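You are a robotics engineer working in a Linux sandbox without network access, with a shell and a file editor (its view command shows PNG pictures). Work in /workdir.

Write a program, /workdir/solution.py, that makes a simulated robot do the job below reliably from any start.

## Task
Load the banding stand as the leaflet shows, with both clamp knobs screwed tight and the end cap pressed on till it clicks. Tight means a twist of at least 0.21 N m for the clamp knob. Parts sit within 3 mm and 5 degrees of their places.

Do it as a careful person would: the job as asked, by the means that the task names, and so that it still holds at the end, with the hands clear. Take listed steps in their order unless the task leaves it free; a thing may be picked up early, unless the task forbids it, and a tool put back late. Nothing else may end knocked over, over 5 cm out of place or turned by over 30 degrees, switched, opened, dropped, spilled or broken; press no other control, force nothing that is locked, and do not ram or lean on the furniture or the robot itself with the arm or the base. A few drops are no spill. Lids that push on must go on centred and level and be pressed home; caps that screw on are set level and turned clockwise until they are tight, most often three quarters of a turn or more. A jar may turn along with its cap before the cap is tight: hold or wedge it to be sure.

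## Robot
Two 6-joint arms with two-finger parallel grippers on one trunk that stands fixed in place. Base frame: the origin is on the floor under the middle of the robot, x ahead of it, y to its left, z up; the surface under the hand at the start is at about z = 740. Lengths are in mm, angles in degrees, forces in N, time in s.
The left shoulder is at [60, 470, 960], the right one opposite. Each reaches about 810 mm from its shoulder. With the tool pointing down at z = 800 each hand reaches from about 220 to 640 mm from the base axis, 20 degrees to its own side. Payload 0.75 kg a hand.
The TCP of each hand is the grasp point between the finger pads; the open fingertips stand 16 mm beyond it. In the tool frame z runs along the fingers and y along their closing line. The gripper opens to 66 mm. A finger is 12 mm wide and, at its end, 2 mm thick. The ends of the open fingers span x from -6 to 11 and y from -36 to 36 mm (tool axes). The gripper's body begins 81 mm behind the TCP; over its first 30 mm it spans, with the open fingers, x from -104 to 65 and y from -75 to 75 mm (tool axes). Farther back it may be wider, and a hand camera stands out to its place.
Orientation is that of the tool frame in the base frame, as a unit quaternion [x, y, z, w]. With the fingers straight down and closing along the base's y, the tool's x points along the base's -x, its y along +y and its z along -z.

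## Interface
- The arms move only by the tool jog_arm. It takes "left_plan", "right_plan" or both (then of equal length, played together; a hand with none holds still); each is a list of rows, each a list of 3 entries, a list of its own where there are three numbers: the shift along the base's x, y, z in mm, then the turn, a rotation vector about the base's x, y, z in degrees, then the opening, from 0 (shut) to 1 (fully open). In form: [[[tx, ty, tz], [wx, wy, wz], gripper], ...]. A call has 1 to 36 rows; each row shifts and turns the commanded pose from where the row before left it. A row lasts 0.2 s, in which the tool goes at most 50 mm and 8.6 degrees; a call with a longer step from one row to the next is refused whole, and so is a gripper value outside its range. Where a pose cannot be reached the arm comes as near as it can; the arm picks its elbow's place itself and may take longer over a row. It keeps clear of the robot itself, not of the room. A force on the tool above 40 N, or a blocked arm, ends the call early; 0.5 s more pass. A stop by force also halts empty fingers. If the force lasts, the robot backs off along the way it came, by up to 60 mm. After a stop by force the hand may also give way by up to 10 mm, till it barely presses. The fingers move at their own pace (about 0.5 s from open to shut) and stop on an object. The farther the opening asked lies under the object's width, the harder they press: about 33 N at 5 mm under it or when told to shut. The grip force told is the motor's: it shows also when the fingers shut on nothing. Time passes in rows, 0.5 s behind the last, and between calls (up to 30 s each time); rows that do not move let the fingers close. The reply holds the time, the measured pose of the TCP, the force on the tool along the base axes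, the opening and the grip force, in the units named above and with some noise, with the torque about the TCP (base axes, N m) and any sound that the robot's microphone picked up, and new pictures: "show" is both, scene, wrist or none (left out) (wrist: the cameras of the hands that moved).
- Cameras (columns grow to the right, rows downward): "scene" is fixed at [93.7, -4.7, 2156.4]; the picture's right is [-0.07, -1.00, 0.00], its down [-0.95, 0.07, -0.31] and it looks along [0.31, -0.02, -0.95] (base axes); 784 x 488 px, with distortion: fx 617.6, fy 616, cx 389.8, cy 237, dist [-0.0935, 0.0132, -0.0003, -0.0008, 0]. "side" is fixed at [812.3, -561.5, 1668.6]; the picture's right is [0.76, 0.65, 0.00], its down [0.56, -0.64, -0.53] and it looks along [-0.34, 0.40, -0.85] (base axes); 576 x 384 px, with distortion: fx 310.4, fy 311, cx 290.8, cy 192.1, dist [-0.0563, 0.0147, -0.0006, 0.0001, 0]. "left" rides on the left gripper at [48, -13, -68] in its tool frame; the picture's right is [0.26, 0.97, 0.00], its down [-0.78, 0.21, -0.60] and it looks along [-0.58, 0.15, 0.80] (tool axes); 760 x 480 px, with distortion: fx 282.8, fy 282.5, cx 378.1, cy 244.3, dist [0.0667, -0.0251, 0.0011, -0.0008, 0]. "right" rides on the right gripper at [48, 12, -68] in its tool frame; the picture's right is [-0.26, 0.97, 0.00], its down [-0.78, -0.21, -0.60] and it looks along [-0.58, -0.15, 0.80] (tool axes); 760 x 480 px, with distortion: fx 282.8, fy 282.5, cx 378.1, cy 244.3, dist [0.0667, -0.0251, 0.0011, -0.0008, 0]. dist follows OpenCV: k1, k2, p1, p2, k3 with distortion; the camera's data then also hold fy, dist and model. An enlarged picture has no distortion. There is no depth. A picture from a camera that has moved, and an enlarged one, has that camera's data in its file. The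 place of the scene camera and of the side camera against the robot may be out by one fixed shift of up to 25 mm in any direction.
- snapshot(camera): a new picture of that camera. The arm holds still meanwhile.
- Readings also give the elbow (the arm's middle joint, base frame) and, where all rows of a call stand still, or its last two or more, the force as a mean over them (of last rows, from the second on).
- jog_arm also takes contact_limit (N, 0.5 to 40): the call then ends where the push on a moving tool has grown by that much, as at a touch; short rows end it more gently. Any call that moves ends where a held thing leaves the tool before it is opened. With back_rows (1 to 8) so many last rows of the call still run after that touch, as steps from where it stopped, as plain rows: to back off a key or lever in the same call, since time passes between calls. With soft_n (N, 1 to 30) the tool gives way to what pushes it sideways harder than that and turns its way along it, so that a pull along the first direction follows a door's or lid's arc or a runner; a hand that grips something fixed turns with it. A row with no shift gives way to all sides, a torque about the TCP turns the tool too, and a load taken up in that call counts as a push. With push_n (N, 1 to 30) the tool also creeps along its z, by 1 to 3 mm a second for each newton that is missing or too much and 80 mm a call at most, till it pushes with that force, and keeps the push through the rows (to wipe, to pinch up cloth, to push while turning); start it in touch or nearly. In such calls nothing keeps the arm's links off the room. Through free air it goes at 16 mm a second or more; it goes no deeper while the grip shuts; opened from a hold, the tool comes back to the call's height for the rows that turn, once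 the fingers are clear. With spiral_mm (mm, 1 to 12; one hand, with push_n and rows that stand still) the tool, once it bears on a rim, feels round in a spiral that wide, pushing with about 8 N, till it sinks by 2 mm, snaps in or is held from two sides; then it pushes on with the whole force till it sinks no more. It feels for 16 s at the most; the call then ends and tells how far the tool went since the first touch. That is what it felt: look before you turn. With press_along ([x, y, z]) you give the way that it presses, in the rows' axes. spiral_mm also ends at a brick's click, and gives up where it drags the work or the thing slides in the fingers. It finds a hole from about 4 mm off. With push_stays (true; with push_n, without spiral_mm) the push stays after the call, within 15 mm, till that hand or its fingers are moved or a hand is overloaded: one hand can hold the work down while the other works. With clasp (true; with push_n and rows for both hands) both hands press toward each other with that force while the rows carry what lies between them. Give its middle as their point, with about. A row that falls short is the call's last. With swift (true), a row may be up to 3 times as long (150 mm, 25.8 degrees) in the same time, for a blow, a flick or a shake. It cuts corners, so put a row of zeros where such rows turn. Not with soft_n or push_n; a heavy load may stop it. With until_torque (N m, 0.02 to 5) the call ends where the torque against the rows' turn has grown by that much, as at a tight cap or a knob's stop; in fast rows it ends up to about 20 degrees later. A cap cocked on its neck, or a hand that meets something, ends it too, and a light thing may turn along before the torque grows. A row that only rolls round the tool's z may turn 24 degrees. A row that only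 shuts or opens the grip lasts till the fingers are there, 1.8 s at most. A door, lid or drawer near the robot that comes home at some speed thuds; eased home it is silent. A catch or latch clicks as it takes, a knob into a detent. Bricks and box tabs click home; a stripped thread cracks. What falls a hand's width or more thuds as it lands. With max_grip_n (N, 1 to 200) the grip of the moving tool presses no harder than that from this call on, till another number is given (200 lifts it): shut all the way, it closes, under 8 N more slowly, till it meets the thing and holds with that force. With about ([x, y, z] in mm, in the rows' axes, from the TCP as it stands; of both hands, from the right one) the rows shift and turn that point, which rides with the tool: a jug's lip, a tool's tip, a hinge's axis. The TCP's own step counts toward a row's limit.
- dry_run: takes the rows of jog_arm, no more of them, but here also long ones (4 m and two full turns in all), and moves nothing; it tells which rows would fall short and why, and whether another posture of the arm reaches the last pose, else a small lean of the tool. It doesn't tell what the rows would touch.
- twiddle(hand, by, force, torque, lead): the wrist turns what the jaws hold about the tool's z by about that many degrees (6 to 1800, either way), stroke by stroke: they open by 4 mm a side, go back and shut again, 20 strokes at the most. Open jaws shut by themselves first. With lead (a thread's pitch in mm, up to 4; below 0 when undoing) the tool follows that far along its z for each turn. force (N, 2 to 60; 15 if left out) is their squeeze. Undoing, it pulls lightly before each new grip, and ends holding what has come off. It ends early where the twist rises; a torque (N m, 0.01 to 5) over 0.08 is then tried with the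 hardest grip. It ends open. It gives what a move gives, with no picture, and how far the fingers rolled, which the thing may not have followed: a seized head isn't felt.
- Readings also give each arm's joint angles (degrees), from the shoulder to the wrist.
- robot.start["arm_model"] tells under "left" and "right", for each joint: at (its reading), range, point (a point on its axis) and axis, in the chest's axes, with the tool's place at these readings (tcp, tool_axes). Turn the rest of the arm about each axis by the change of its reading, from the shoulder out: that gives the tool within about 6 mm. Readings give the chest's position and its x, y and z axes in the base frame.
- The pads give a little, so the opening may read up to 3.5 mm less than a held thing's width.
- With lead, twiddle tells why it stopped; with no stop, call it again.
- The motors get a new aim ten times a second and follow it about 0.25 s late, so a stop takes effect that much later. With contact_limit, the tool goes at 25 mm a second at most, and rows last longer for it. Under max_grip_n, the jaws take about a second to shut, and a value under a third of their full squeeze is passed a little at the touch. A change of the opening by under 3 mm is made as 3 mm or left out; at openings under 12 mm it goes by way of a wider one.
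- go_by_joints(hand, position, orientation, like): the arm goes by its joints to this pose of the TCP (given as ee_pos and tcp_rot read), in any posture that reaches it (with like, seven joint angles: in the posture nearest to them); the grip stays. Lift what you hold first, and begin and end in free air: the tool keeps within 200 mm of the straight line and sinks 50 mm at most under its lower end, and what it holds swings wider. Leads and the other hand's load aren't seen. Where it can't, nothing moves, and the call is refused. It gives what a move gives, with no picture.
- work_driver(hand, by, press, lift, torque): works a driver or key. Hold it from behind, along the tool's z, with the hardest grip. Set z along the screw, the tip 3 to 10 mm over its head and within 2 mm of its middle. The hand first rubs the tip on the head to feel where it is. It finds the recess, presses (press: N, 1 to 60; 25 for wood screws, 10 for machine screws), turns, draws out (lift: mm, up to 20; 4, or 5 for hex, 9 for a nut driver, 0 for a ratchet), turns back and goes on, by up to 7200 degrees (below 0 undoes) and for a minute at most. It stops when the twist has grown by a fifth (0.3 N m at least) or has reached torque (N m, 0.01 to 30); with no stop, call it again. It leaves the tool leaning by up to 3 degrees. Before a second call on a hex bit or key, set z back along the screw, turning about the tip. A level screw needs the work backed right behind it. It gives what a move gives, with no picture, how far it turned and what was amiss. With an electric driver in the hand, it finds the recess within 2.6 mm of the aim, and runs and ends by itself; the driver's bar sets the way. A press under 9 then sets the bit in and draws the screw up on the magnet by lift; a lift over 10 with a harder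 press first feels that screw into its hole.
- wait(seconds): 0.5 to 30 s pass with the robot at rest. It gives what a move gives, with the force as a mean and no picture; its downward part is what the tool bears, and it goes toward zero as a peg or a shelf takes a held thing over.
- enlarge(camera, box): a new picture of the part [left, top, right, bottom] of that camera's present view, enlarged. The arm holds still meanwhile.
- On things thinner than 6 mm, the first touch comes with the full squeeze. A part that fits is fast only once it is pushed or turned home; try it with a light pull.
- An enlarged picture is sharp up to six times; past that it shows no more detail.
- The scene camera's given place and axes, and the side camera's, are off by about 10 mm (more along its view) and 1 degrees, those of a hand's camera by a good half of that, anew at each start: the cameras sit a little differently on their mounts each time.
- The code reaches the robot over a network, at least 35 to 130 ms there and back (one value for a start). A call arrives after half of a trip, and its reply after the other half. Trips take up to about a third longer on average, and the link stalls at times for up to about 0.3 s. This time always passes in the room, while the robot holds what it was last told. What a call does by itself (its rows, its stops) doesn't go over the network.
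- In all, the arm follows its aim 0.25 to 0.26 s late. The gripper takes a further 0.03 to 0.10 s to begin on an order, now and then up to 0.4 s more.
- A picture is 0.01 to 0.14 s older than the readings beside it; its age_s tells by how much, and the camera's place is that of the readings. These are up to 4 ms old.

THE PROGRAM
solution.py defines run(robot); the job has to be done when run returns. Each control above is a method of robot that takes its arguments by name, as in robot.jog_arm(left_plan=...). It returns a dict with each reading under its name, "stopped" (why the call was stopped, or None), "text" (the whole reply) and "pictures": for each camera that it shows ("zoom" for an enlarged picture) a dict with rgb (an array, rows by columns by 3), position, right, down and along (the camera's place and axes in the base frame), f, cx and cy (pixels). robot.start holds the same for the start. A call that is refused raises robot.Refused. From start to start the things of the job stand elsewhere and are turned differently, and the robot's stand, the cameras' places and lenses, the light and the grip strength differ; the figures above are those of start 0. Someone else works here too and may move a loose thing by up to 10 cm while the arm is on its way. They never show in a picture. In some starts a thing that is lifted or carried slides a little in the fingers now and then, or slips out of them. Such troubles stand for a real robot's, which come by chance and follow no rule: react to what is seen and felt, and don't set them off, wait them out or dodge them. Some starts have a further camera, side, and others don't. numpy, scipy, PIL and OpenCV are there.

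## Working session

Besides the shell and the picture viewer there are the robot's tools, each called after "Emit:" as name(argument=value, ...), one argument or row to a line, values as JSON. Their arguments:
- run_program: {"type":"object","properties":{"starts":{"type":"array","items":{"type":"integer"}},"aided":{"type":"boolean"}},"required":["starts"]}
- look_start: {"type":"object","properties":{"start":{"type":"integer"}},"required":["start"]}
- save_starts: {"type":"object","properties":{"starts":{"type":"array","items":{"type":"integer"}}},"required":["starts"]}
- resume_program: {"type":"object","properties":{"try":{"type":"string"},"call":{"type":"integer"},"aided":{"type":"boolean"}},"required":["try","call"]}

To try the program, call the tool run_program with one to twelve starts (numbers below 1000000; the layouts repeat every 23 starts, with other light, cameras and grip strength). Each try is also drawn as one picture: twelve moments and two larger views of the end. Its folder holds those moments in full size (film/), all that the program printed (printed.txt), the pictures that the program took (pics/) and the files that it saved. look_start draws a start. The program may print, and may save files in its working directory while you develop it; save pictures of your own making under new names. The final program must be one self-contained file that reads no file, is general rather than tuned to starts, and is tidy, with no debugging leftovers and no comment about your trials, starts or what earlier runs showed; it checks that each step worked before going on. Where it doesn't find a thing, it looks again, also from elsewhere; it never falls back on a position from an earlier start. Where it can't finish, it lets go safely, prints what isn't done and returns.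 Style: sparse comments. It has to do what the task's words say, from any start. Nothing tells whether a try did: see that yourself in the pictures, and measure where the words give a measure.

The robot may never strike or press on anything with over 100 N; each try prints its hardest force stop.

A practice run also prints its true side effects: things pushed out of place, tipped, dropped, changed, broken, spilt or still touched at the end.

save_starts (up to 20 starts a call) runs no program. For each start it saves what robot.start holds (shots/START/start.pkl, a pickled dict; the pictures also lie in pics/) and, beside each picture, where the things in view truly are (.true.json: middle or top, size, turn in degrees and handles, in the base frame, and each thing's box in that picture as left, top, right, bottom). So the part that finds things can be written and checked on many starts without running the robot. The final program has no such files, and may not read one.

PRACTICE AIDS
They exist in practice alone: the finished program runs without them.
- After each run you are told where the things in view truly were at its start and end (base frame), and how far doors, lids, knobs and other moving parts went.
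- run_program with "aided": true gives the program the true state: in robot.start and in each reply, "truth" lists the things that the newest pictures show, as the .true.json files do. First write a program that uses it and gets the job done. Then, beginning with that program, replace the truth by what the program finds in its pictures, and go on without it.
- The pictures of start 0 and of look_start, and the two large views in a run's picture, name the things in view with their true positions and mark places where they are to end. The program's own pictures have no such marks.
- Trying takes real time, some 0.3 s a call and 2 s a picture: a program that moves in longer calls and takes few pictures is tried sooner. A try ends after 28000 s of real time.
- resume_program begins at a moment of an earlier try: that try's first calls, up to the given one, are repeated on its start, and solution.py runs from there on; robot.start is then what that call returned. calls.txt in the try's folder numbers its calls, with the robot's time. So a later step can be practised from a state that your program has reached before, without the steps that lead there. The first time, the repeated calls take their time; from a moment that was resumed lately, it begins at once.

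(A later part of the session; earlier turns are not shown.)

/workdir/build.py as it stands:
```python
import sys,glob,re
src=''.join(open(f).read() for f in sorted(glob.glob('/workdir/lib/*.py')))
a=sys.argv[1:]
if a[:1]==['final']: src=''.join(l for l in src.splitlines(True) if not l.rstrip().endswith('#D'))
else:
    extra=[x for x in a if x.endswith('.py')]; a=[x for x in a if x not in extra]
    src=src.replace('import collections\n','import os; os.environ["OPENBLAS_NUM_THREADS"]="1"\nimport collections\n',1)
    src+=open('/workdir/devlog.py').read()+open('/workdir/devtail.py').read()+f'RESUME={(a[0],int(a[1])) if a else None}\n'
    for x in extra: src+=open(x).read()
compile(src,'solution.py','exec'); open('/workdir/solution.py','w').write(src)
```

```bash
cd /workdir && python build.py final && grep -nE 'log\(|#D|checkpoint|truth|open\(|pickle' solution.py | head; python lint.py | head -30; wc solution.py; python -c "import solution" && cp solution.py old/final_052.py && cp -r lib old/lib_052; grep -n '#' solution.py | head -60
```

```text
678:        shade = cv2.GaussianBlur(np.log(view.tones.mean(2, dtype=np.float32)), (0, 0), 2.5)
unused local genexpr .0
unused local skin spacing
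unused local hides points
unused local hides eye
unused local hides grow
unused local skin spacing
unused local hides points
unused local hides eye
unused local hides grow
unused local outline eye
unused local outline spacing
unused local genexpr .0
unused local genexpr .0
unused local genexpr .0
unused local match strict
unused local genexpr .0
unused local genexpr .0
unused local genexpr .0
unused local genexpr .0
unused local genexpr .0
unused local calibrate_by_colours name
unused local genexpr .0
unused local genexpr spot
unused local genexpr .0
unused local genexpr .0
unused local genexpr .0
unused local genexpr .0
unused local bodies without
unused local likely_spots bearing
unused local genexpr .0
  2137  12562 103807 solution.py
31:# ---------------------------------------------------------------- poses
102:# ---------------------------------------------------------------- arm geometry
146:# ---------------------------------------------------------------- shapes
281:# hue, hue tolerance, saturation range, brightness range relative to the table
342:# ---------------------------------------------------------------- pictures and outline fitting
617:        quality *= 1.15  # it mirrors the table, which hides some of its edges
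652:# ---------------------------------------------------------------- calibration
741:# ---------------------------------------------------------------- arm control
745:STIFFNESS = np.array([3.0, 5.2, 6.3, 0.8, 1.9, 0.15])  # N m per degree
910:# ---------------------------------------------------------------- finding things
1060:        # the cap looks much alike from all sides, so more of its poses are fitted
1207:# ---------------------------------------------------------------- planning
1209:# width between the pads, height of the lowest fingertip corner over the part's underside, length in touch
1219:# tilts from which an overturned hub drops onto its underside
1428:                # a hand that leans far cannot judge a post's distance well
1524:# ---------------------------------------------------------------- the job
1527:# the leaflet's steps: part, post, height of its underside over the plate
1536:FIRM, TIGHT = 0.28, 0.38  # N m, with a margin for the friction in the readings
1538:# poses of the left hand (point, azimuth, lean); the right hand takes their mirror images
1565:    # ------------------------------------------------------------ getting about
1583:    # ------------------------------------------------------------ looking
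1716:    # ------------------------------------------------------------ handling
1840:    # ------------------------------------------------------------ work at the posts
1968:    # ------------------------------------------------------------ the cap and the knobs
2053:    # ------------------------------------------------------------ the steps
```

Emit:
run_program(
  starts=[7000,7001,7002,7003,7004,7005,7006,7007,7008,7009,7010,7011],
)

```text
start 7000: the program ran to its end; ended at 1264 s after 787 calls; force stops 0; side effects: none; picture: runs/052_start7000/film.png
truly, at the start (base frame, mm): stand base middle [482.0, -96.0, 813.0], turned 9.0 degrees; brake disc middle [485.0, 180.0, 752.0], turned -91.0 degrees; yellow hub middle [477.0, -491.0, 760.0], turned -177.0 degrees; bundling film reel middle [577.0, 359.0, 798.0], turned -91.0 degrees; blue hub middle [486.0, 270.0, 760.0], turned -91.0 degrees; guide roller middle [575.0, 179.0, 798.0], turned -91.0 degrees; spacer sleeve middle [634.0, -409.0, 750.0], turned 89.0 degrees; green hub middle [462.0, 409.0, 762.0], turned -146.0 degrees; paper band roll middle [562.0, -514.0, 763.0], turned -22.0 degrees; keeper disc middle [429.0, -356.0, 752.0], turned -36.0 degrees; clamp knob middle [640.0, 399.0, 747.0], turned 101.0 degrees; clamp knob middle [548.0, -357.0, 755.0], turned -22.0 degrees; end cap middle [639.0, -367.0, 747.0], turned -56.0 degrees; hub board middle [519.0, -385.0, 753.0], turned -91.0 degrees; hub board middle [531.0, 269.0, 753.0], turned -91.0 degrees
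truly, at the end (base frame, mm): stand base middle [481.0, -96.0, 813.0], turned 8.0 degrees; brake disc middle [382.0, -109.0, 758.0], turned 145.0 degrees; yellow hub middle [382.0, -109.0, 774.0], turned -158.0 degrees; bundling film reel middle [382.0, -110.0, 820.0], turned -102.0 degrees; blue hub middle [383.0, -109.0, 866.0], turned -179.0 degrees; guide roller middle [482.0, -96.0, 804.0], turned -50.0 degrees; spacer sleeve middle [581.0, -82.0, 769.0], turned 146.0 degrees; green hub middle [580.0, -83.0, 800.0], turned 43.0 degrees; paper band roll middle [579.0, -83.0, 807.0], turned 57.0 degrees; keeper disc middle [581.0, -83.0, 826.0], turned -147.0 degrees; clamp knob middle [382.0, -109.0, 885.0], turned -121.0 degrees; clamp knob middle [580.0, -82.0, 837.0], turned -91.0 degrees; end cap middle [481.0, -96.0, 862.0], turned -9.0 degrees; hub board middle [520.0, -385.0, 753.0], turned -92.0 degrees; hub board middle [531.0, 270.0, 753.0], turned -91.0 degrees
The stand is loaded, the end cap has clicked and both knobs are tight.

start 7001: the program ran to its end; ended at 1114 s after 667 calls; force stops 0; side effects: none; picture: runs/052_start7001/film.png
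truly, at the start (base frame, mm): stand base middle [502.0, -215.0, 813.0], turned 2.0 degrees; brake disc middle [500.0, 90.0, 752.0], turned -83.0 degrees; yellow hub middle [503.0, -460.0, 760.0], turned -137.0 degrees; bundling film reel middle [604.0, 278.0, 798.0], turned 172.0 degrees; blue hub middle [489.0, 180.0, 760.0], turned -83.0 degrees; guide roller middle [589.0, 102.0, 798.0], turned -83.0 degrees; spacer sleeve middle [677.0, -476.0, 755.0], turned -11.0 degrees; green hub middle [457.0, 327.0, 761.0], turned 65.0 degrees; paper band roll middle [584.0, -547.0, 763.0], turned -61.0 degrees; keeper disc middle [455.0, -336.0, 749.0], turned -141.0 degrees; clamp knob middle [578.0, 191.0, 755.0], turned 97.0 degrees; clamp knob middle [542.0, -322.0, 753.0], turned -35.0 degrees; end cap middle [649.0, -391.0, 755.0], turned -9.0 degrees; hub board middle [533.0, 185.0, 753.0], turned -83.0 degrees; hub board middle [571.0, -456.0, 753.0], turned -86.0 degrees
truly, at the end (base frame, mm): stand base middle [502.0, -215.0, 813.0], turned 2.0 degrees; brake disc middle [402.0, -218.0, 758.0], turned 176.0 degrees; yellow hub middle [402.0, -219.0, 774.0], turned -131.0 degrees; bundling film reel middle [402.0, -219.0, 820.0], turned 112.0 degrees; blue hub middle [402.0, -218.0, 866.0], turned -131.0 degrees; guide roller middle [502.0, -215.0, 804.0], turned -132.0 degrees; spacer sleeve middle [601.0, -212.0, 769.0], turned 46.0 degrees; green hub middle [602.0, -212.0, 800.0], turned 54.0 degrees; paper band roll middle [602.0, -213.0, 807.0], turned 39.0 degrees; keeper disc middle [602.0, -212.0, 826.0], turned 107.0 degrees; clamp knob middle [402.0, -218.0, 885.0], turned -111.0 degrees; clamp knob middle [602.0, -212.0, 837.0], turned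 178.0 degrees; end cap middle [502.0, -215.0, 862.0], turned 29.0 degrees
The stand is loaded, the end cap has clicked and both knobs are tight.

start 7002: the program ran to its end; ended at 1332 s after 748 calls; force stops 0; side effects: none; picture: runs/052_start7002/film.png
truly, at the start (base frame, mm): stand base middle [485.0, -157.0, 813.0], turned -179.0 degrees; brake disc middle [485.0, 100.0, 752.0], turned -87.0 degrees; yellow hub middle [465.0, -498.0, 760.0], turned 126.0 degrees; bundling film reel middle [620.0, 323.0, 795.0], turned 51.0 degrees; blue hub middle [480.0, 190.0, 760.0], turned -87.0 degrees; guide roller middle [574.0, 105.0, 798.0], turned -87.0 degrees; spacer sleeve middle [580.0, -292.0, 750.0], turned 0.0 degrees; green hub middle [436.0, 317.0, 764.0], turned -109.0 degrees; paper band roll middle [607.0, -581.0, 762.0], turned 85.0 degrees; keeper disc middle [438.0, -388.0, 749.0], turned 92.0 degrees; clamp knob middle [570.0, 195.0, 755.0], turned 93.0 degrees; clamp knob middle [649.0, -386.0, 747.0], turned -137.0 degrees; end cap middle [536.0, -323.0, 755.0], turned -177.0 degrees; hub board middle [544.0, -448.0, 753.0], turned -88.0 degrees; hub board middle [525.0, 192.0, 753.0], turned -87.0 degrees
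truly, at the end (base frame, mm): stand base middle [485.0, -157.0, 813.0], turned -178.0 degrees; brake disc middle [585.0, -154.0, 758.0], turned -39.0 degrees; yellow hub middle [585.0, -155.0, 774.0], turned -72.0 degrees; bundling film reel middle [585.0, -154.0, 820.0], turned -60.0 degrees; blue hub middle [585.0, -154.0, 866.0], turned -148.0 degrees; guide roller middle [485.0, -157.0, 804.0], turned -123.0 degrees; spacer sleeve middle [386.0, -160.0, 769.0], turned 117.0 degrees; green hub middle [385.0, -160.0, 800.0], turned -48.0 degrees; paper band roll middle [385.0, -159.0, 807.0], turned -159.0 degrees; keeper disc middle [385.0, -160.0, 826.0], turned 122.0 degrees; clamp knob middle [585.0, -155.0, 885.0], turned -91.0 degrees; clamp knob middle [385.0, -160.0, 837.0], turned 169.0 degrees; end cap middle [485.0, -157.0, 862.0], turned -107.0 degrees; hub board middle [544.0, -448.0, 753.0], turned -88.0 degrees
Trying again: the film reel is not where it was.
The stand is loaded, the end cap has clicked and both knobs are tight.

start 7003: the program ran to its end; ended at 1165 s after 740 calls; force stops 0; side effects: none; picture: runs/052_start7003/film.png
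truly, at the start (base frame, mm): stand base middle [518.0, -158.0, 813.0], turned -178.0 degrees; brake disc middle [562.0, 160.0, 752.0], turned -83.0 degrees; yellow hub middle [455.0, -515.0, 760.0], turned -10.0 degrees; bundling film reel middle [666.0, 348.0, 798.0], turned 69.0 degrees; blue hub middle [550.0, 250.0, 760.0], turned -83.0 degrees; guide roller middle [651.0, 172.0, 798.0], turned -83.0 degrees; spacer sleeve middle [607.0, -369.0, 763.0], turned 83.0 degrees; green hub middle [489.0, 375.0, 763.0], turned -76.0 degrees; paper band roll middle [612.0, -521.0, 763.0], turned -113.0 degrees; keeper disc middle [519.0, -359.0, 752.0], turned 111.0 degrees; clamp knob middle [640.0, 261.0, 755.0], turned 97.0 degrees; clamp knob middle [633.0, -309.0, 755.0], turned 83.0 degrees; end cap middle [600.0, -435.0, 755.0], turned -130.0 degrees; hub board middle [543.0, -414.0, 753.0], turned -93.0 degrees
truly, at the end (base frame, mm): stand base middle [517.0, -158.0, 813.0], turned -178.0 degrees; brake disc middle [617.0, -155.0, 758.0], turned 167.0 degrees; yellow hub middle [617.0, -156.0, 774.0], turned -33.0 degrees; bundling film reel middle [617.0, -156.0, 820.0], turned -45.0 degrees; blue hub middle [617.0, -155.0, 866.0], turned 135.0 degrees; guide roller middle [518.0, -159.0, 804.0], turned -133.0 degrees; spacer sleeve middle [418.0, -162.0, 769.0], turned 119.0 degrees; green hub middle [417.0, -162.0, 800.0], turned 102.0 degrees; paper band roll middle [417.0, -163.0, 807.0], turned -3.0 degrees; keeper disc middle [418.0, -162.0, 826.0], turned 151.0 degrees; clamp knob middle [617.0, -155.0, 885.0], turned -98.0 degrees; clamp knob middle [417.0, -162.0, 837.0], turned 14.0 degrees; end cap middle [517.0, -158.0, 862.0], turned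 -60.0 degrees; hub board middle [543.0, -414.0, 753.0], turned -93.0 degrees
The stand is loaded, the end cap has clicked and both knobs are tight.

start 7004: the program ran to its end; ended at 1233 s after 742 calls; force stops 1, the hardest at 40 N; side effects: none; picture: runs/052_start7004/film.png
truly, at the start (base frame, mm): stand base middle [576.0, -102.0, 813.0], turned -91.0 degrees; brake disc middle [526.0, 129.0, 752.0], turned -91.0 degrees; yellow hub middle [604.0, -474.0, 760.0], turned -177.0 degrees; bundling film reel middle [638.0, 370.0, 794.0], turned 164.0 degrees; blue hub middle [528.0, 219.0, 760.0], turned -91.0 degrees; guide roller middle [616.0, 128.0, 798.0], turned -91.0 degrees; spacer sleeve middle [575.0, -411.0, 763.0], turned -69.0 degrees; green hub middle [480.0, 369.0, 761.0], turned -101.0 degrees; paper band roll middle [656.0, -568.0, 760.0], turned 117.0 degrees; keeper disc middle [469.0, -397.0, 752.0], turned 165.0 degrees; clamp knob middle [504.0, 294.0, 755.0], turned -151.0 degrees; clamp knob middle [645.0, -393.0, 755.0], turned -110.0 degrees; end cap middle [571.0, -281.0, 747.0], turned 113.0 degrees; hub board middle [559.0, -421.0, 753.0], turned -91.0 degrees
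truly, at the end (base frame, mm): stand base middle [574.0, -101.0, 813.0], turned -91.0 degrees; brake disc middle [575.0, -1.0, 758.0], turned 178.0 degrees; yellow hub middle [575.0, -1.0, 774.0], turned -79.0 degrees; bundling film reel middle [575.0, -1.0, 820.0], turned 64.0 degrees; blue hub middle [575.0, -1.0, 866.0], turned 169.0 degrees; guide roller middle [574.0, -101.0, 804.0], turned -162.0 degrees; spacer sleeve middle [573.0, -201.0, 769.0], turned -39.0 degrees; green hub middle [572.0, -201.0, 800.0], turned -119.0 degrees; paper band roll middle [572.0, -200.0, 807.0], turned -163.0 degrees; keeper disc middle [572.0, -201.0, 826.0], turned 46.0 degrees; clamp knob middle [575.0, -1.0, 885.0], turned -5.0 degrees; clamp knob middle [572.0, -201.0, 837.0], turned 123.0 degrees; end cap middle [574.0, -101.0, 862.0], turned 54.0 degrees; hub board middle [560.0, -421.0, 753.0], turned -91.0 degrees
The stand is loaded, the end cap has clicked and both knobs are tight.

start 7005: the program ran to its end; ended at 1247 s after 781 calls; force stops 0; side effects: none; picture: runs/052_start7005/film.png
truly, at the start (base frame, mm): stand base middle [560.0, -43.0, 813.0], turned -86.0 degrees; brake disc middle [523.0, 187.0, 752.0], turned -67.0 degrees; yellow hub middle [455.0, -264.0, 757.0], turned -63.0 degrees; bundling film reel middle [566.0, 411.0, 798.0], turned -145.0 degrees; blue hub middle [489.0, 270.0, 760.0], turned -67.0 degrees; guide roller middle [606.0, 222.0, 798.0], turned -67.0 degrees; spacer sleeve middle [511.0, -337.0, 763.0], turned -53.0 degrees; green hub middle [471.0, 373.0, 764.0], turned -99.0 degrees; paper band roll middle [634.0, -507.0, 760.0], turned 99.0 degrees; keeper disc middle [526.0, -492.0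, 752.0], turned -35.0 degrees; clamp knob middle [572.0, 305.0, 755.0], turned 113.0 degrees; clamp knob middle [661.0, -223.0, 749.0], turned -33.0 degrees; end cap middle [570.0, -353.0, 755.0], turned -105.0 degrees; hub board middle [570.0, -363.0, 753.0], turned -86.0 degrees; hub board middle [530.0, 288.0, 753.0], turned -67.0 degrees
truly, at the end (base frame, mm): stand base middle [558.0, -43.0, 813.0], turned -86.0 degrees; brake disc middle [551.0, 56.0, 758.0], turned -135.0 degrees; yellow hub middle [551.0, 56.0, 774.0], turned 94.0 degrees; bundling film reel middle [551.0, 57.0, 820.0], turned 154.0 degrees; blue hub middle [551.0, 56.0, 866.0], turned -111.0 degrees; guide roller middle [558.0, -43.0, 804.0], turned 173.0 degrees; spacer sleeve middle [566.0, -143.0, 769.0], turned -27.0 degrees; green hub middle [566.0, -142.0, 800.0], turned -155.0 degrees; paper band roll middle [566.0, -142.0, 807.0], turned -130.0 degrees; keeper disc middle [566.0, -143.0, 826.0], turned -24.0 degrees; clamp knob middle [551.0, 57.0, 885.0], turned -9.0 degrees; clamp knob middle [565.0, -143.0, 837.0], turned -125.0 degrees; end cap middle [558.0, -43.0, 862.0], turned -44.0 degrees; hub board middle [530.0, 288.0, 753.0], turned -67.0 degrees; hub board middle [570.0, -363.0, 753.0], turned -86.0 degrees
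Trying again: the spacer sleeve is not where it was.
Trying again: the yellow hub slipped out of the fingers.
The stand is loaded, the end cap has clicked and both knobs are tight.

start 7006: the program ran to its end; ended at 1094 s after 640 calls; force stops 0; side effects: none; picture: runs/052_start7006/film.png
truly, at the start (base frame, mm): stand base middle [464.0, -148.0, 813.0], turned -10.0 degrees; brake disc middle [468.0, 298.0, 749.0], turned 90.0 degrees; yellow hub middle [398.0, -533.0, 760.0], turned 28.0 degrees; bundling film reel middle [688.0, 316.0, 794.0], turned -125.0 degrees; blue hub middle [518.0, 202.0, 760.0], turned -96.0 degrees; guide roller middle [598.0, 103.0, 798.0], turned -96.0 degrees; spacer sleeve middle [604.0, -400.0, 755.0], turned 87.0 degrees; green hub middle [549.0, 284.0, 764.0], turned -165.0 degrees; paper band roll middle [508.0, -466.0, 763.0], turned 141.0 degrees; keeper disc middle [467.0, -323.0, 752.0], turned 24.0 degrees; clamp knob middle [607.0, 193.0, 755.0], turned 84.0 degrees; clamp knob middle [439.0, -403.0, 755.0], turned -69.0 degrees; end cap middle [588.0, -511.0, 747.0], turned 23.0 degrees; hub board middle [493.0, -439.0, 753.0], turned -96.0 degrees; hub board middle [563.0, 197.0, 753.0], turned -96.0 degrees
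truly, at the end (base frame, mm): stand base middle [463.0, -149.0, 813.0], turned -10.0 degrees; brake disc middle [365.0, -131.0, 758.0], turned -140.0 degrees; yellow hub middle [365.0, -131.0, 774.0], turned -56.0 degrees; bundling film reel middle [365.0, -131.0, 820.0], turned -176.0 degrees; blue hub middle [365.0, -131.0, 866.0], turned 163.0 degrees; guide roller middle [463.0, -149.0, 804.0], turned -157.0 degrees; spacer sleeve middle [561.0, -166.0, 769.0], turned 126.0 degrees; green hub middle [562.0, -167.0, 800.0], turned 78.0 degrees; paper band roll middle [561.0, -168.0, 807.0], turned 102.0 degrees; keeper disc middle [561.0, -167.0, 826.0], turned 17.0 degrees; clamp knob middle [365.0, -131.0, 885.0], turned -95.0 degrees; clamp knob middle [562.0, -167.0, 837.0], turned -116.0 degrees; end cap middle [463.0, -149.0, 862.0], turned 90.0 degrees; hub board middle [494.0, -439.0, 753.0], turned -96.0 degrees
The stand is loaded, the end cap has clicked and both knobs are tight.

start 7007: the program ran to its end; ended at 1200 s after 728 calls; force stops 0; side effects: none; picture: runs/052_start7007/film.png
truly, at the start (base frame, mm): stand base middle [546.0, -5.0, 813.0], turned -86.0 degrees; brake disc middle [496.0, 242.0, 752.0], turned -76.0 degrees; yellow hub middle [468.0, -447.0, 758.0], turned 4.0 degrees; bundling film reel middle [609.0, 445.0, 794.0], turned 67.0 degrees; blue hub middle [474.0, 329.0, 760.0], turned -76.0 degrees; guide roller middle [583.0, 263.0, 798.0], turned -76.0 degrees; spacer sleeve middle [578.0, -429.0, 763.0], turned -106.0 degrees; green hub middle [443.0, 461.0, 763.0], turned -78.0 degrees; paper band roll middle [664.0, -461.0, 759.0], turned -132.0 degrees; keeper disc middle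 [460.0, -306.0, 751.0], turned -75.0 degrees; clamp knob middle [436.0, 392.0, 755.0], turned 99.0 degrees; clamp knob middle [654.0, -215.0, 752.0], turned -150.0 degrees; end cap middle [643.0, -313.0, 755.0], turned 60.0 degrees; hub board middle [556.0, -310.0, 753.0], turned -91.0 degrees; hub board middle [518.0, 340.0, 753.0], turned -76.0 degrees
truly, at the end (base frame, mm): stand base middle [544.0, -6.0, 813.0], turned -87.0 degrees; brake disc middle [539.0, 94.0, 758.0], turned 153.0 degrees; yellow hub middle [539.0, 94.0, 774.0], turned -140.0 degrees; bundling film reel middle [539.0, 94.0, 820.0], turned 17.0 degrees; blue hub middle [539.0, 95.0, 866.0], turned -136.0 degrees; guide roller middle [544.0, -5.0, 804.0], turned 8.0 degrees; spacer sleeve middle [550.0, -105.0, 769.0], turned -162.0 degrees; green hub middle [550.0, -105.0, 800.0], turned 115.0 degrees; paper band roll middle [550.0, -105.0, 807.0], turned -52.0 degrees; keeper disc middle [549.0, -105.0, 826.0], turned -166.0 degrees; clamp knob middle [539.0, 94.0, 885.0], turned -105.0 degrees; clamp knob middle [549.0, -105.0, 837.0], turned 118.0 degrees; end cap middle [544.0, -6.0, 862.0], turned 28.0 degrees; hub board middle [518.0, 340.0, 753.0], turned -76.0 degrees; hub board middle [556.0, -310.0, 753.0], turned -91.0 degrees
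The stand is loaded, the end cap has clicked and both knobs are tight.

start 7008: the program ran to its end; ended at 1461 s after 806 calls; force stops 0; side effects: none; picture: runs/052_start7008/film.png
truly, at the start (base frame, mm): stand base middle [454.0, -195.0, 813.0], turned 3.0 degrees; brake disc middle [468.0, 104.0, 752.0], turned -96.0 degrees; yellow hub middle [378.0, -544.0, 760.0], turned -138.0 degrees; bundling film reel middle [633.0, 320.0, 794.0], turned 56.0 degrees; blue hub middle [477.0, 194.0, 760.0], turned -96.0 degrees; guide roller middle [558.0, 95.0, 798.0], turned -96.0 degrees; spacer sleeve middle [331.0, -460.0, 750.0], turned 98.0 degrees; green hub middle [481.0, 339.0, 761.0], turned -129.0 degrees; paper band roll middle [523.0, -535.0, 763.0], turned -95.0 degrees; keeper disc middle [376.0, -406.0, 752.0], turned 170.0 degrees; clamp knob middle [553.0, 262.0, 755.0], turned -93.0 degrees; clamp knob middle [484.0, -334.0, 755.0], turned 104.0 degrees; end cap middle [552.0, -599.0, 747.0], turned -154.0 degrees; hub board middle [459.0, -448.0, 753.0], turned -96.0 degrees; hub board middle [522.0, 189.0, 753.0], turned -96.0 degrees
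truly, at the end (base frame, mm): stand base middle [454.0, -196.0, 813.0], turned 3.0 degrees; brake disc middle [354.0, -201.0, 758.0], turned 165.0 degrees; yellow hub middle [354.0, -202.0, 774.0], turned 103.0 degrees; bundling film reel middle [355.0, -201.0, 820.0], turned -125.0 degrees; blue hub middle [354.0, -202.0, 866.0], turned -149.0 degrees; guide roller middle [454.0, -196.0, 804.0], turned -141.0 degrees; spacer sleeve middle [554.0, -191.0, 769.0], turned 108.0 degrees; green hub middle [553.0, -191.0, 800.0], turned 75.0 degrees; paper band roll middle [554.0, -192.0, 807.0], turned -16.0 degrees; keeper disc middle [553.0, -190.0, 826.0], turned 141.0 degrees; clamp knob middle [354.0, -202.0, 885.0], turned 54.0 degrees; clamp knob middle [553.0, -190.0, 837.0], turned 47.0 degrees; end cap middle [454.0, -196.0, 862.0], turned -75.0 degrees; hub board middle [459.0, -448.0, 753.0], turned -96.0 degrees
The stand is loaded, the end cap has clicked and both knobs are tight.

start 7009: the program ran to its end; ended at 1065 s after 670 calls; force stops 0; side effects: none; picture: runs/052_start7009/film.png
truly, at the start (base frame, mm): stand base middle [518.0, -36.0, 813.0], turned -87.0 degrees; brake disc middle [459.0, 217.0, 752.0], turned -93.0 degrees; yellow hub middle [520.0, -440.0, 760.0], turned -149.0 degrees; bundling film reel middle [557.0, 419.0, 798.0], turned -94.0 degrees; blue hub middle [464.0, 307.0, 760.0], turned -93.0 degrees; guide roller middle [549.0, 212.0, 798.0], turned -93.0 degrees; spacer sleeve middle [424.0, -421.0, 755.0], turned 94.0 degrees; green hub middle [456.0, 411.0, 764.0], turned -109.0 degrees; paper band roll middle [474.0, -284.0, 763.0], turned 10.0 degrees; keeper disc middle [628.0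, -488.0, 750.0], turned 141.0 degrees; clamp knob middle [554.0, 302.0, 755.0], turned 87.0 degrees; clamp knob middle [605.0, -325.0, 755.0], turned 95.0 degrees; end cap middle [632.0, -366.0, 747.0], turned 9.0 degrees; hub board middle [527.0, -356.0, 753.0], turned -87.0 degrees
truly, at the end (base frame, mm): stand base middle [518.0, -36.0, 813.0], turned -87.0 degrees; brake disc middle [512.0, 64.0, 758.0], turned -165.0 degrees; yellow hub middle [512.0, 64.0, 774.0], turned -25.0 degrees; bundling film reel middle [512.0, 65.0, 820.0], turned -115.0 degrees; blue hub middle [512.0, 64.0, 866.0], turned -144.0 degrees; guide roller middle [518.0, -35.0, 804.0], turned 4.0 degrees; spacer sleeve middle [523.0, -136.0, 769.0], turned 161.0 degrees; green hub middle [524.0, -136.0, 800.0], turned -169.0 degrees; paper band roll middle [524.0, -135.0, 807.0], turned 39.0 degrees; keeper disc middle [524.0, -135.0, 826.0], turned -150.0 degrees; clamp knob middle [512.0, 64.0, 885.0], turned -63.0 degrees; clamp knob middle [524.0, -136.0, 837.0], turned -37.0 degrees; end cap middle [518.0, -36.0, 862.0], turned 60.0 degrees; hub board middle [508.0, 304.0, 753.0], turned -93.0 degrees; hub board middle [527.0, -356.0, 753.0], turned -87.0 degrees
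The stand is loaded, the end cap has clicked and both knobs are tight.

start 7010: the program ran to its end; ended at 1180 s after 704 calls; force stops 0; side effects: none; picture: runs/052_start7010/film.png
truly, at the start (base frame, mm): stand base middle [538.0, -64.0, 813.0], turned -90.0 degrees; brake disc middle [492.0, 169.0, 752.0], turned -88.0 degrees; yellow hub middle [416.0, -517.0, 757.0], turned -64.0 degrees; bundling film reel middle [636.0, 386.0, 795.0], turned -173.0 degrees; blue hub middle [490.0, 259.0, 760.0], turned -88.0 degrees; guide roller middle [582.0, 172.0, 798.0], turned -88.0 degrees; spacer sleeve middle [438.0, -225.0, 750.0], turned -176.0 degrees; green hub middle [492.0, 380.0, 764.0], turned -176.0 degrees; paper band roll middle [631.0, -309.0, 760.0], turned -6.0 degrees; keeper disc middle [611.0, -425.0, 752.0], turned 56.0 degrees; clamp knob middle [603.0, 318.0, 755.0], turned 93.0 degrees; clamp knob middle [588.0, -522.0, 752.0], turned 117.0 degrees; end cap middle [525.0, -266.0, 755.0], turned 59.0 degrees; hub board middle [526.0, -384.0, 753.0], turned -90.0 degrees
truly, at the end (base frame, mm): stand base middle [537.0, -64.0, 813.0], turned -91.0 degrees; brake disc middle [539.0, 36.0, 758.0], turned 163.0 degrees; yellow hub middle [538.0, 35.0, 774.0], turned 105.0 degrees; bundling film reel middle [538.0, 35.0, 820.0], turned 127.0 degrees; blue hub middle [538.0, 35.0, 866.0], turned -158.0 degrees; guide roller middle [537.0, -65.0, 804.0], turned -142.0 degrees; spacer sleeve middle [536.0, -164.0, 769.0], turned 155.0 degrees; green hub middle [536.0, -165.0, 800.0], turned 92.0 degrees; paper band roll middle [535.0, -165.0, 807.0], turned 22.0 degrees; keeper disc middle [536.0, -164.0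, 826.0], turned 45.0 degrees; clamp knob middle [538.0, 36.0, 885.0], turned -94.0 degrees; clamp knob middle [536.0, -164.0, 837.0], turned 92.0 degrees; end cap middle [537.0, -64.0, 862.0], turned 28.0 degrees; hub board middle [526.0, -384.0, 753.0], turned -90.0 degrees; hub board middle [535.0, 260.0, 753.0], turned -88.0 degrees
The stand is loaded, the end cap has clicked and both knobs are tight.

start 7011: the program ran to its end; ended at 1313 s after 788 calls; force stops 0; side effects: none; picture: runs/052_start7011/film.png
truly, at the start (base frame, mm): stand base middle [508.0, -147.0, 813.0], turned -176.0 degrees; brake disc middle [553.0, 159.0, 752.0], turned -88.0 degrees; yellow hub middle [437.0, -497.0, 760.0], turned 135.0 degrees; bundling film reel middle [647.0, 451.0, 768.0], turned -170.0 degrees; blue hub middle [549.0, 249.0, 760.0], turned -88.0 degrees; guide roller middle [643.0, 163.0, 798.0], turned -88.0 degrees; spacer sleeve middle [424.0, -383.0, 755.0], turned -163.0 degrees; green hub middle [543.0, 387.0, 762.0], turned 161.0 degrees; paper band roll middle [546.0, -477.0, 763.0], turned 109.0 degrees; keeper disc middle [613.0, -289.0, 752.0], turned 153.0 degrees; clamp knob middle [639.0, 252.0, 755.0], turned 92.0 degrees; clamp knob middle [530.0, -336.0, 755.0], turned 178.0 degrees; end cap middle [464.0, -341.0, 755.0], turned -141.0 degrees; hub board middle [531.0, -391.0, 753.0], turned -93.0 degrees
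truly, at the end (base frame, mm): stand base middle [508.0, -148.0, 813.0], turned -176.0 degrees; brake disc middle [607.0, -140.0, 758.0], turned 174.0 degrees; yellow hub middle [608.0, -140.0, 774.0], turned 115.0 degrees; bundling film reel middle [608.0, -140.0, 820.0], turned -104.0 degrees; blue hub middle [607.0, -140.0, 866.0], turned -178.0 degrees; guide roller middle [508.0, -148.0, 804.0], turned -163.0 degrees; spacer sleeve middle [407.0, -155.0, 769.0], turned -109.0 degrees; green hub middle [408.0, -155.0, 800.0], turned 10.0 degrees; paper band roll middle [408.0, -154.0, 807.0], turned 89.0 degrees; keeper disc middle [408.0, -155.0, 826.0], turned 132.0 degrees; clamp knob middle [607.0, -140.0, 885.0], turned -112.0 degrees; clamp knob middle [408.0, -155.0, 837.0], turned 109.0 degrees; end cap middle [508.0, -148.0, 862.0], turned -120.0 degrees; hub board middle [531.0, -391.0, 753.0], turned -93.0 degrees
Trying again: the spacer sleeve is not where it was.
The stand is loaded, the end cap has clicked and both knobs are tight.
```

View /workdir/runs/052_start7005/film.png

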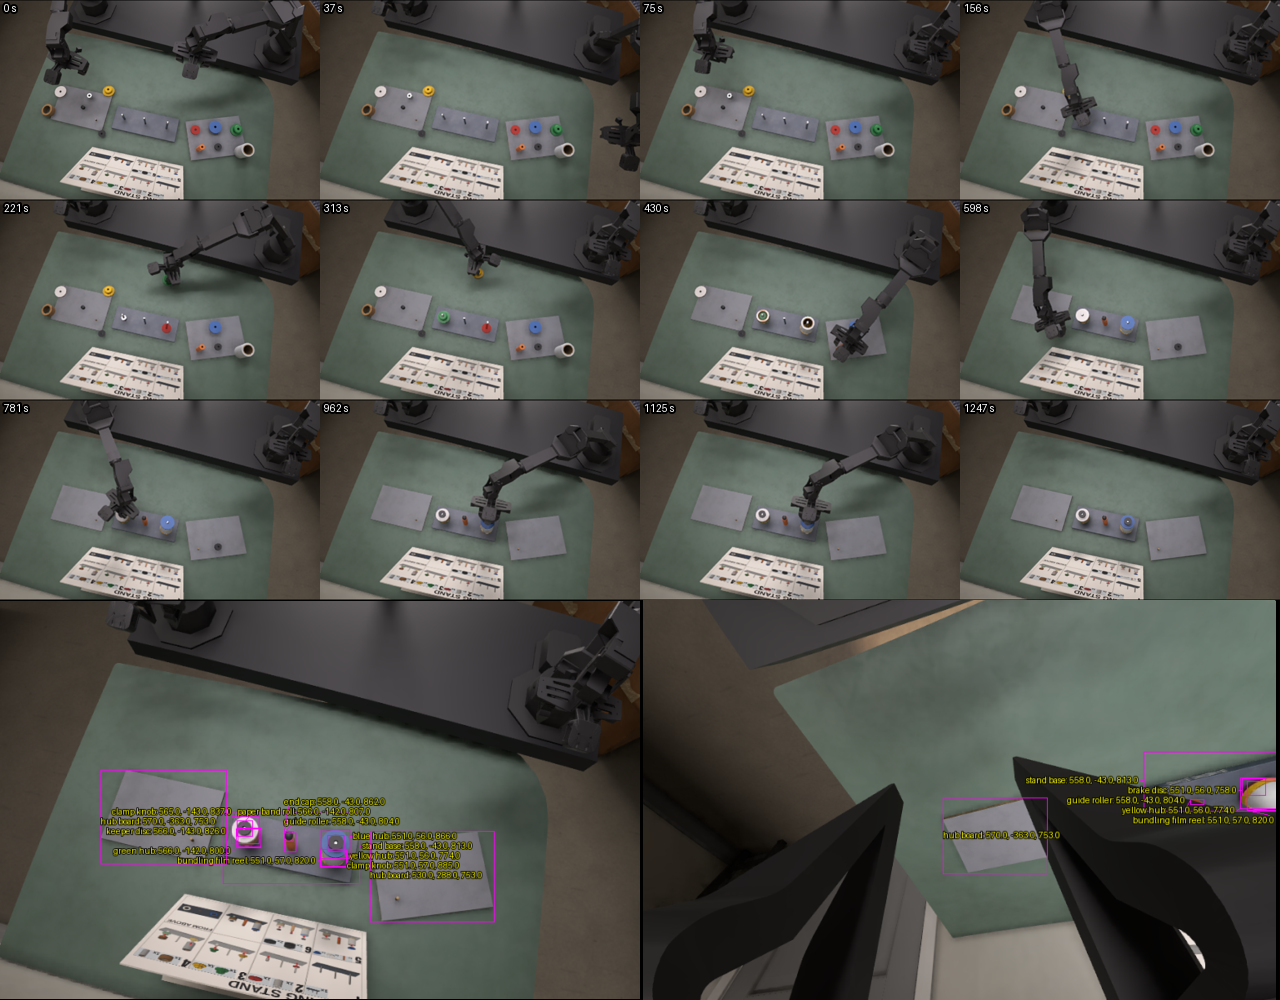

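View /workdir/runs/052_start7004/film.png

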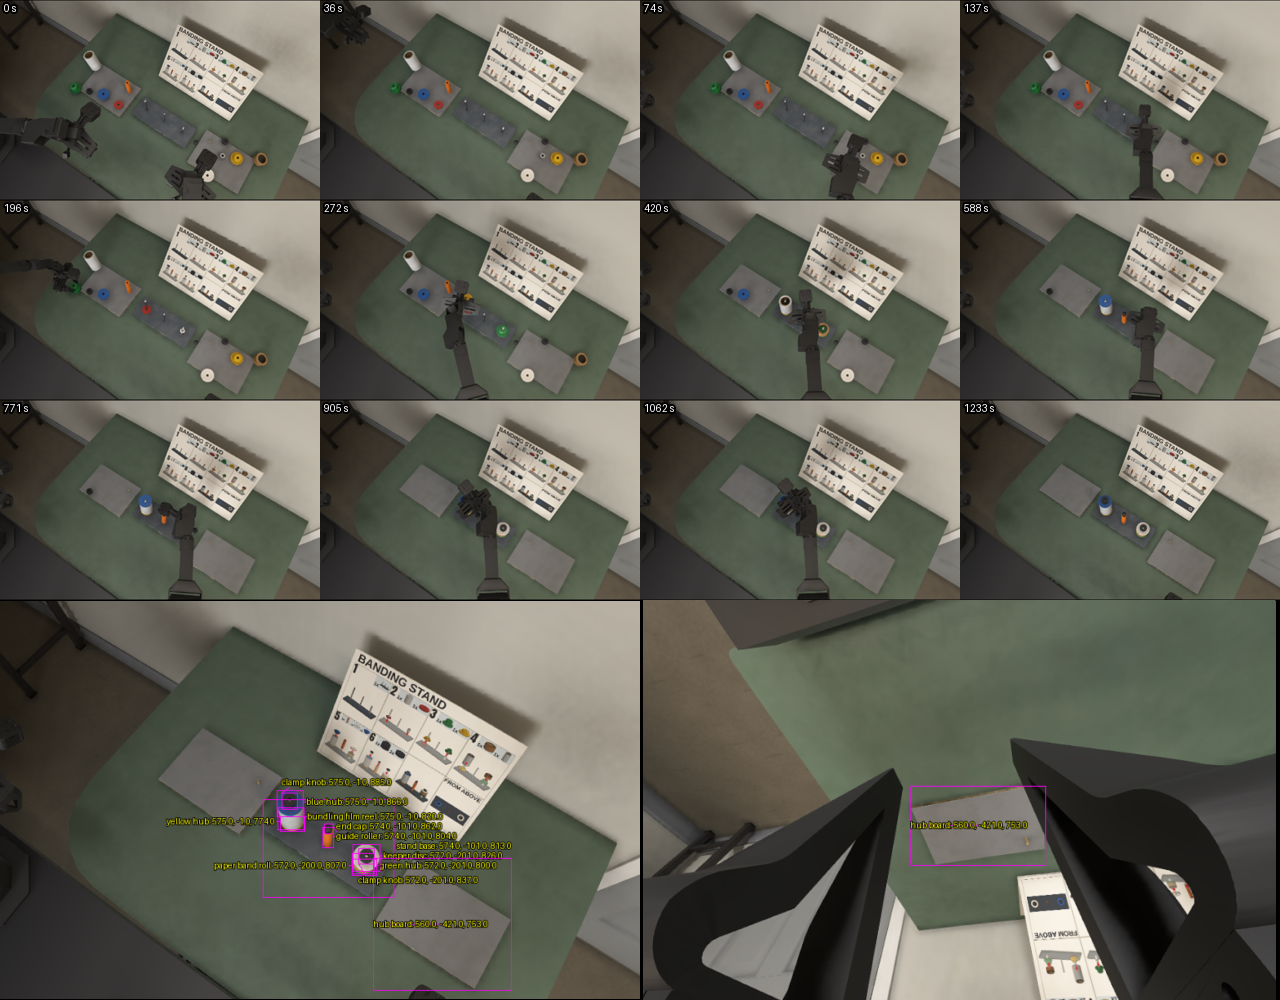

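```bash
cd /workdir && ls runs/052_start7004 && cmp solution.py old/final_052.py && echo same; head -5 runs/052_start7004/calls.txt | cut -c1-300; grep -niE 'force above|40 N|stopped' runs/052_start7004/calls.txt | cut -c1-260 | head -20; sed -n 1,30p solution.py; sed -n 1965,2137p solution.py
```

```text
calls.txt
film
film.png
pics
printed.txt
solution.py
same
1 0.1 s snapshot
2 0.2 s snapshot
3 4.4 s jog_arm
4 6.4 s jog_arm
5 8.5 s jog_arm
"""Loads the banding stand as its leaflet shows. Lengths are in mm, angles in degrees."""
import collections
import copy
import functools
import itertools
import math

import cv2
import numpy as np
from scipy.optimize import least_squares
from scipy.spatial import ConvexHull
from scipy.spatial.transform import Rotation

DEG = math.pi / 180
UP = np.array([0.0, 0.0, 1.0])
TABLE = 740.0


class Trouble(Exception):
    """A move did not work out."""


class Astray(Trouble):
    """The table is not as the robot remembers it."""


class Lost(Trouble):
    """A part cannot be found."""


        self.back_off(arm, part)
        self.check_on_post(part, step, arm.look())

    # ------------------------------------------------------------ the cap and the knobs

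    def press_home(self, cap, step):
        """Presses on the cap with shut fingers, harder and harder, until it clicks."""
        obstacles, planned = Obstacles(self.scene, cap), cap.middle
        pokes = [tool_pose(planned + cap.shape.middle, azimuth, lean) @ shift(*-FINGERTIP)
                 for azimuth in range(0, 360, 10) for lean in LEANS[1:]]
        holds = {arm: best_hold(arm, obstacles, pokes, lambda tool: [shift(z=z) @ tool for z in (40, 20, -2)], 0)
                 for arm in self.arms}
        if not any(holds.values()):
            raise Trouble("there is no way to press the end cap")
        arm = min(filter(holds.get, holds), key=lambda arm: holds[arm].cost)
        arm.opening = 0.0
        self.go(arm, shift(z=40) @ holds[arm].tool)
        self.check_on_post(cap, step, arm.look())
        tool = shift(*cap.middle - planned) @ holds[arm].tool
        self.home_in(arm, shift(z=4) @ tool, FINGERTIP, 1.3)
        self.lower(arm, shift(z=-1) @ tool, 3)
        touch = arm.q
        for force in range(3, 42, 3):
            stopped = arm.follow([arm.pushing(touch, force)], touching=True)
            if stopped or arm.clicked or arm.force[2] > 35 or arm.tool[2, 3] < tool[2, 3] - 5:
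                break
        arm.follow(arm.line(shift(z=40) @ tool, 10), rest=1)
        self.check_on_post(cap, step, arm.look())
        if not arm.clicked:
            raise Trouble("the end cap does not click")

    def start_thread(self, arm, top):
        """Gives the held knob its first turn, if it sits on the post."""
        self.check_held(arm, arm.look())
        level = min(top[2] - 1.2, (arm.tool @ arm.held.pose)[2, 3])
        obstacles, tool = Obstacles(self.scene), self.tool_for(arm, shift(*top[:2], level), arm.tool)
        move, spin = step_between(arm.tool, tool)
        if norm(move) < 4.5 and norm(spin) < 8:
            path = (arm.solve(screwed(tool, top, angle)) for angle in range(0, 151, ARC_STEP))
            path = itertools.takewhile(lambda q: fit_to_turn(arm, obstacles, q), path)
            arm.follow([arm.pushing(q, 2) for q in path], rest=1, touching=True)

    def wind(self, arm, axis, angle, free):
        """Turns the gripped knob, briskly while it must run free and then step by step; returns the twist reached."""
        tool, done, twists = arm.tool, 0.0, [0.0, 0.0]
        if free > 15:
            done = min(angle, free)
            path = [screwed(tool, axis, a) for a in np.linspace(0, done, math.ceil(done / 7) + 1)[1:]]
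            if arm.follow(arm.through(path), touching=True, until_torque=0.35):
                done = (heading(tool[:3, 1]) - heading(arm.tool[:3, 1]) + 10) % 360 - 10
        while done < angle and arm.width > 20:
            done += 8 if twists[-1] < TIGHT / 2 else 4
            arm.follow(arm.through([screwed(tool, axis, done)]), touching=True)
            twists.append((arm.torque @ arm.tool[:3, 2] / arm.tool[2, 2] + arm.torque[2]) / 2)
            if min(twists[-2:]) > TIGHT:
                break
        return max(map(min, twists, twists[1:]))

    def screw_tight(self, knob, step):
        obstacles, lowest = Obstacles(self.scene, knob), self.seat_for(*step).part.pose[:3, 3]
        arm, sweep = max(((arm, turning_arc(arm, obstacles, lowest, lean)) for arm in self.arms for lean in LEANS),
                         key=lambda way: len(way[1]))
        if len(sweep) < 2:
            raise Trouble("there is no room to turn the knob")
        angle, way_back, firm_strokes = ARC_STEP * (len(sweep) - 1), [], 0
        for _ in range(3200 // angle):
            axis = knob.pose[:3, 3]
            arc = [shift(*axis - lowest) @ tool for tool in sweep]
            arm.opening = KNOB_OPENING
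            if way_back:
                here = min(range(len(arc)), key=lambda i: np.abs(arm.solve(arc[i]) - arm.q).max())
                arm.move(way_back + arm.through([shift(z=14) @ tool for tool in arc[here::-1]]), rest=1)
            else:
                self.go(arm, shift(z=18) @ arc[0])
            self.check_on_post(knob, step, arm.look())
            gap = knob.middle[2] - self.seat_for(*step).part.middle[2]
            tool = shift(*knob.middle - knob.shape.middle - axis) @ arc[0]
            self.close_in(arm, knob, tool, shift(z=14) @ tool, GRIPS[KNOB].width, 2.2)
            twist = self.wind(arm, knob.middle, angle, (gap - 1) * 360 / THREAD_PITCH)
            arm.release(KNOB_OPENING)
            firm_strokes += twist > FIRM
            if (twist > TIGHT or firm_strokes > 2) and gap < 2.5:
                knob.fast = True
                self.back_off(arm, knob)
                return self.check_on_post(knob, step, arm.look())
            way_back = arm.line(shift(z=14) @ arm.tool, 7)
        raise Trouble("the knob does not get tight")

    # ------------------------------------------------------------ the steps

    def seating(self, part, step, tolerance):
        """Whether a part is centred and level on its post, and whether it is all the way down."""
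        off = part.middle - self.seat_for(*step).part.middle
        return norm(off[:2]) < tolerance and part.tilt < 4.5, -2 * tolerance < off[2] < tolerance

    def look_again(self, part, step):
        """Measures a part that seems amiss on its post, together with the stand and from several sides."""
        seat = self.seat_for(*step)
        views = self.views_of_post(seat) if norm((part.middle - seat.part.middle)[:2]) < 12 else []
        if views:
            self.check_on_post(part, step, *views)

    def advance(self, step, tolerance):
        """Makes the next move of a step; tells whether the step is done instead."""
        name, post, height = step
        part = self.locate(self.seat_for(*step))
        fast = {KNOB: part.fast, CAP: any(arm.clicked for arm in self.arms)}.get(name, True)
        centred, down = self.seating(part, step, tolerance)
        if not centred or fast and not down:
            self.look_again(part, step)
            centred, down = self.seating(part, step, tolerance)
        if centred and down and fast:
            self.scene.count_as_loaded(part, STAND.pins[post][1] + height * UP)
            return True
        if centred and name == KNOB:
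            self.screw_tight(part, step)
            return False
        if centred and name == CAP:
            self.press_home(part, step)
            return False
        seat = self.seat_for(*step)
        task = self.scene, self.arms, part, Place(name, part.pose, self.entry_of(part))
        move = plan_transfer(*task, seat) or plan_fetching(*task) or plan_clearing(*task, seat)
        if move is None:
            self.lose_track(part)
            raise Trouble(f"there is no way to grasp the {name}")
        self.pick(move.arm, move.part, move.start, move.source)
        if move.goal is seat:
            self.mount(move.arm, step, seat, move.target)
        else:
            self.put_down(move.arm, move.goal, move.target)
        return False

    def load(self, step):
        mishaps, unsure = 0, False
        for arm in self.arms:
            arm.clicked = False
        for moves in range(24):
            try:
                if unsure:
                    unsure = False
                    self.look_all_over(SURVEY_SHIFTS[mishaps % 3])
                if self.advance(step, min(2.5 + 0.2 * moves, 3.6)):
                    return
            except (Trouble, self.robot.Refused) as trouble:
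                mishaps += 1
                if isinstance(trouble, Lost) or mishaps > 8:
                    raise
                print(f"Trying again: {trouble}.")
                unsure = isinstance(trouble, Astray) or mishaps % 3 == 0
                for arm in self.arms:
                    self.withdraw(arm)
        raise Trouble(f"the {step[0]} does not stay in its place")

    def work(self):
        try:
            self.get_bearings()
            for step in LEAFLET:
                self.load(step)
            print("The stand is loaded, the end cap has clicked and both knobs are tight.")
        except Exception as trouble:
            left = ", ".join(step[0] for step in LEAFLET[len(self.scene.loaded):])
            print(f"Cannot finish: {trouble}. Not done: {left}.")
        for arm in self.arms:
            try:
                self.withdraw(arm)
                self.park(arm)
            except (Trouble, self.robot.Refused) as trouble:
                print(f"The {arm.side} arm is not parked: {trouble}.")


def run(robot):
    Job(robot).work()
```

```bash
cd /workdir && awk '{ $1="";$2="";$3=""; print }' runs/052_start7004/calls.txt | sort | uniq -c | sort -rn | head; grep -vE '(jog_arm|snapshot|enlarge|wait)$' runs/052_start7004/calls.txt | head -20; cat runs/052_start7004/printed.txt; ls runs/052_start7004/pics | wc -l; ls runs/052_start7004/pics | head -6; ls runs/052_start7004/film; for d in runs/052_*; do cmp $d/solution.py solution.py; done
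```

```text
    590    jog_arm
    140    snapshot
     12    enlarge
The stand is loaded, the end cap has clicked and both knobs are tight.
312
000_left.json
000_left.png
000_right.json
000_right.png
000_scene.json
000_scene.png
00_0s.png
01_36s.png
02_74s.png
03_137s.png
04_196s.png
05_272s.png
06_420s.png
07_588s.png
08_771s.png
09_905s.png
10_1062s.png
11_1233s.png
```

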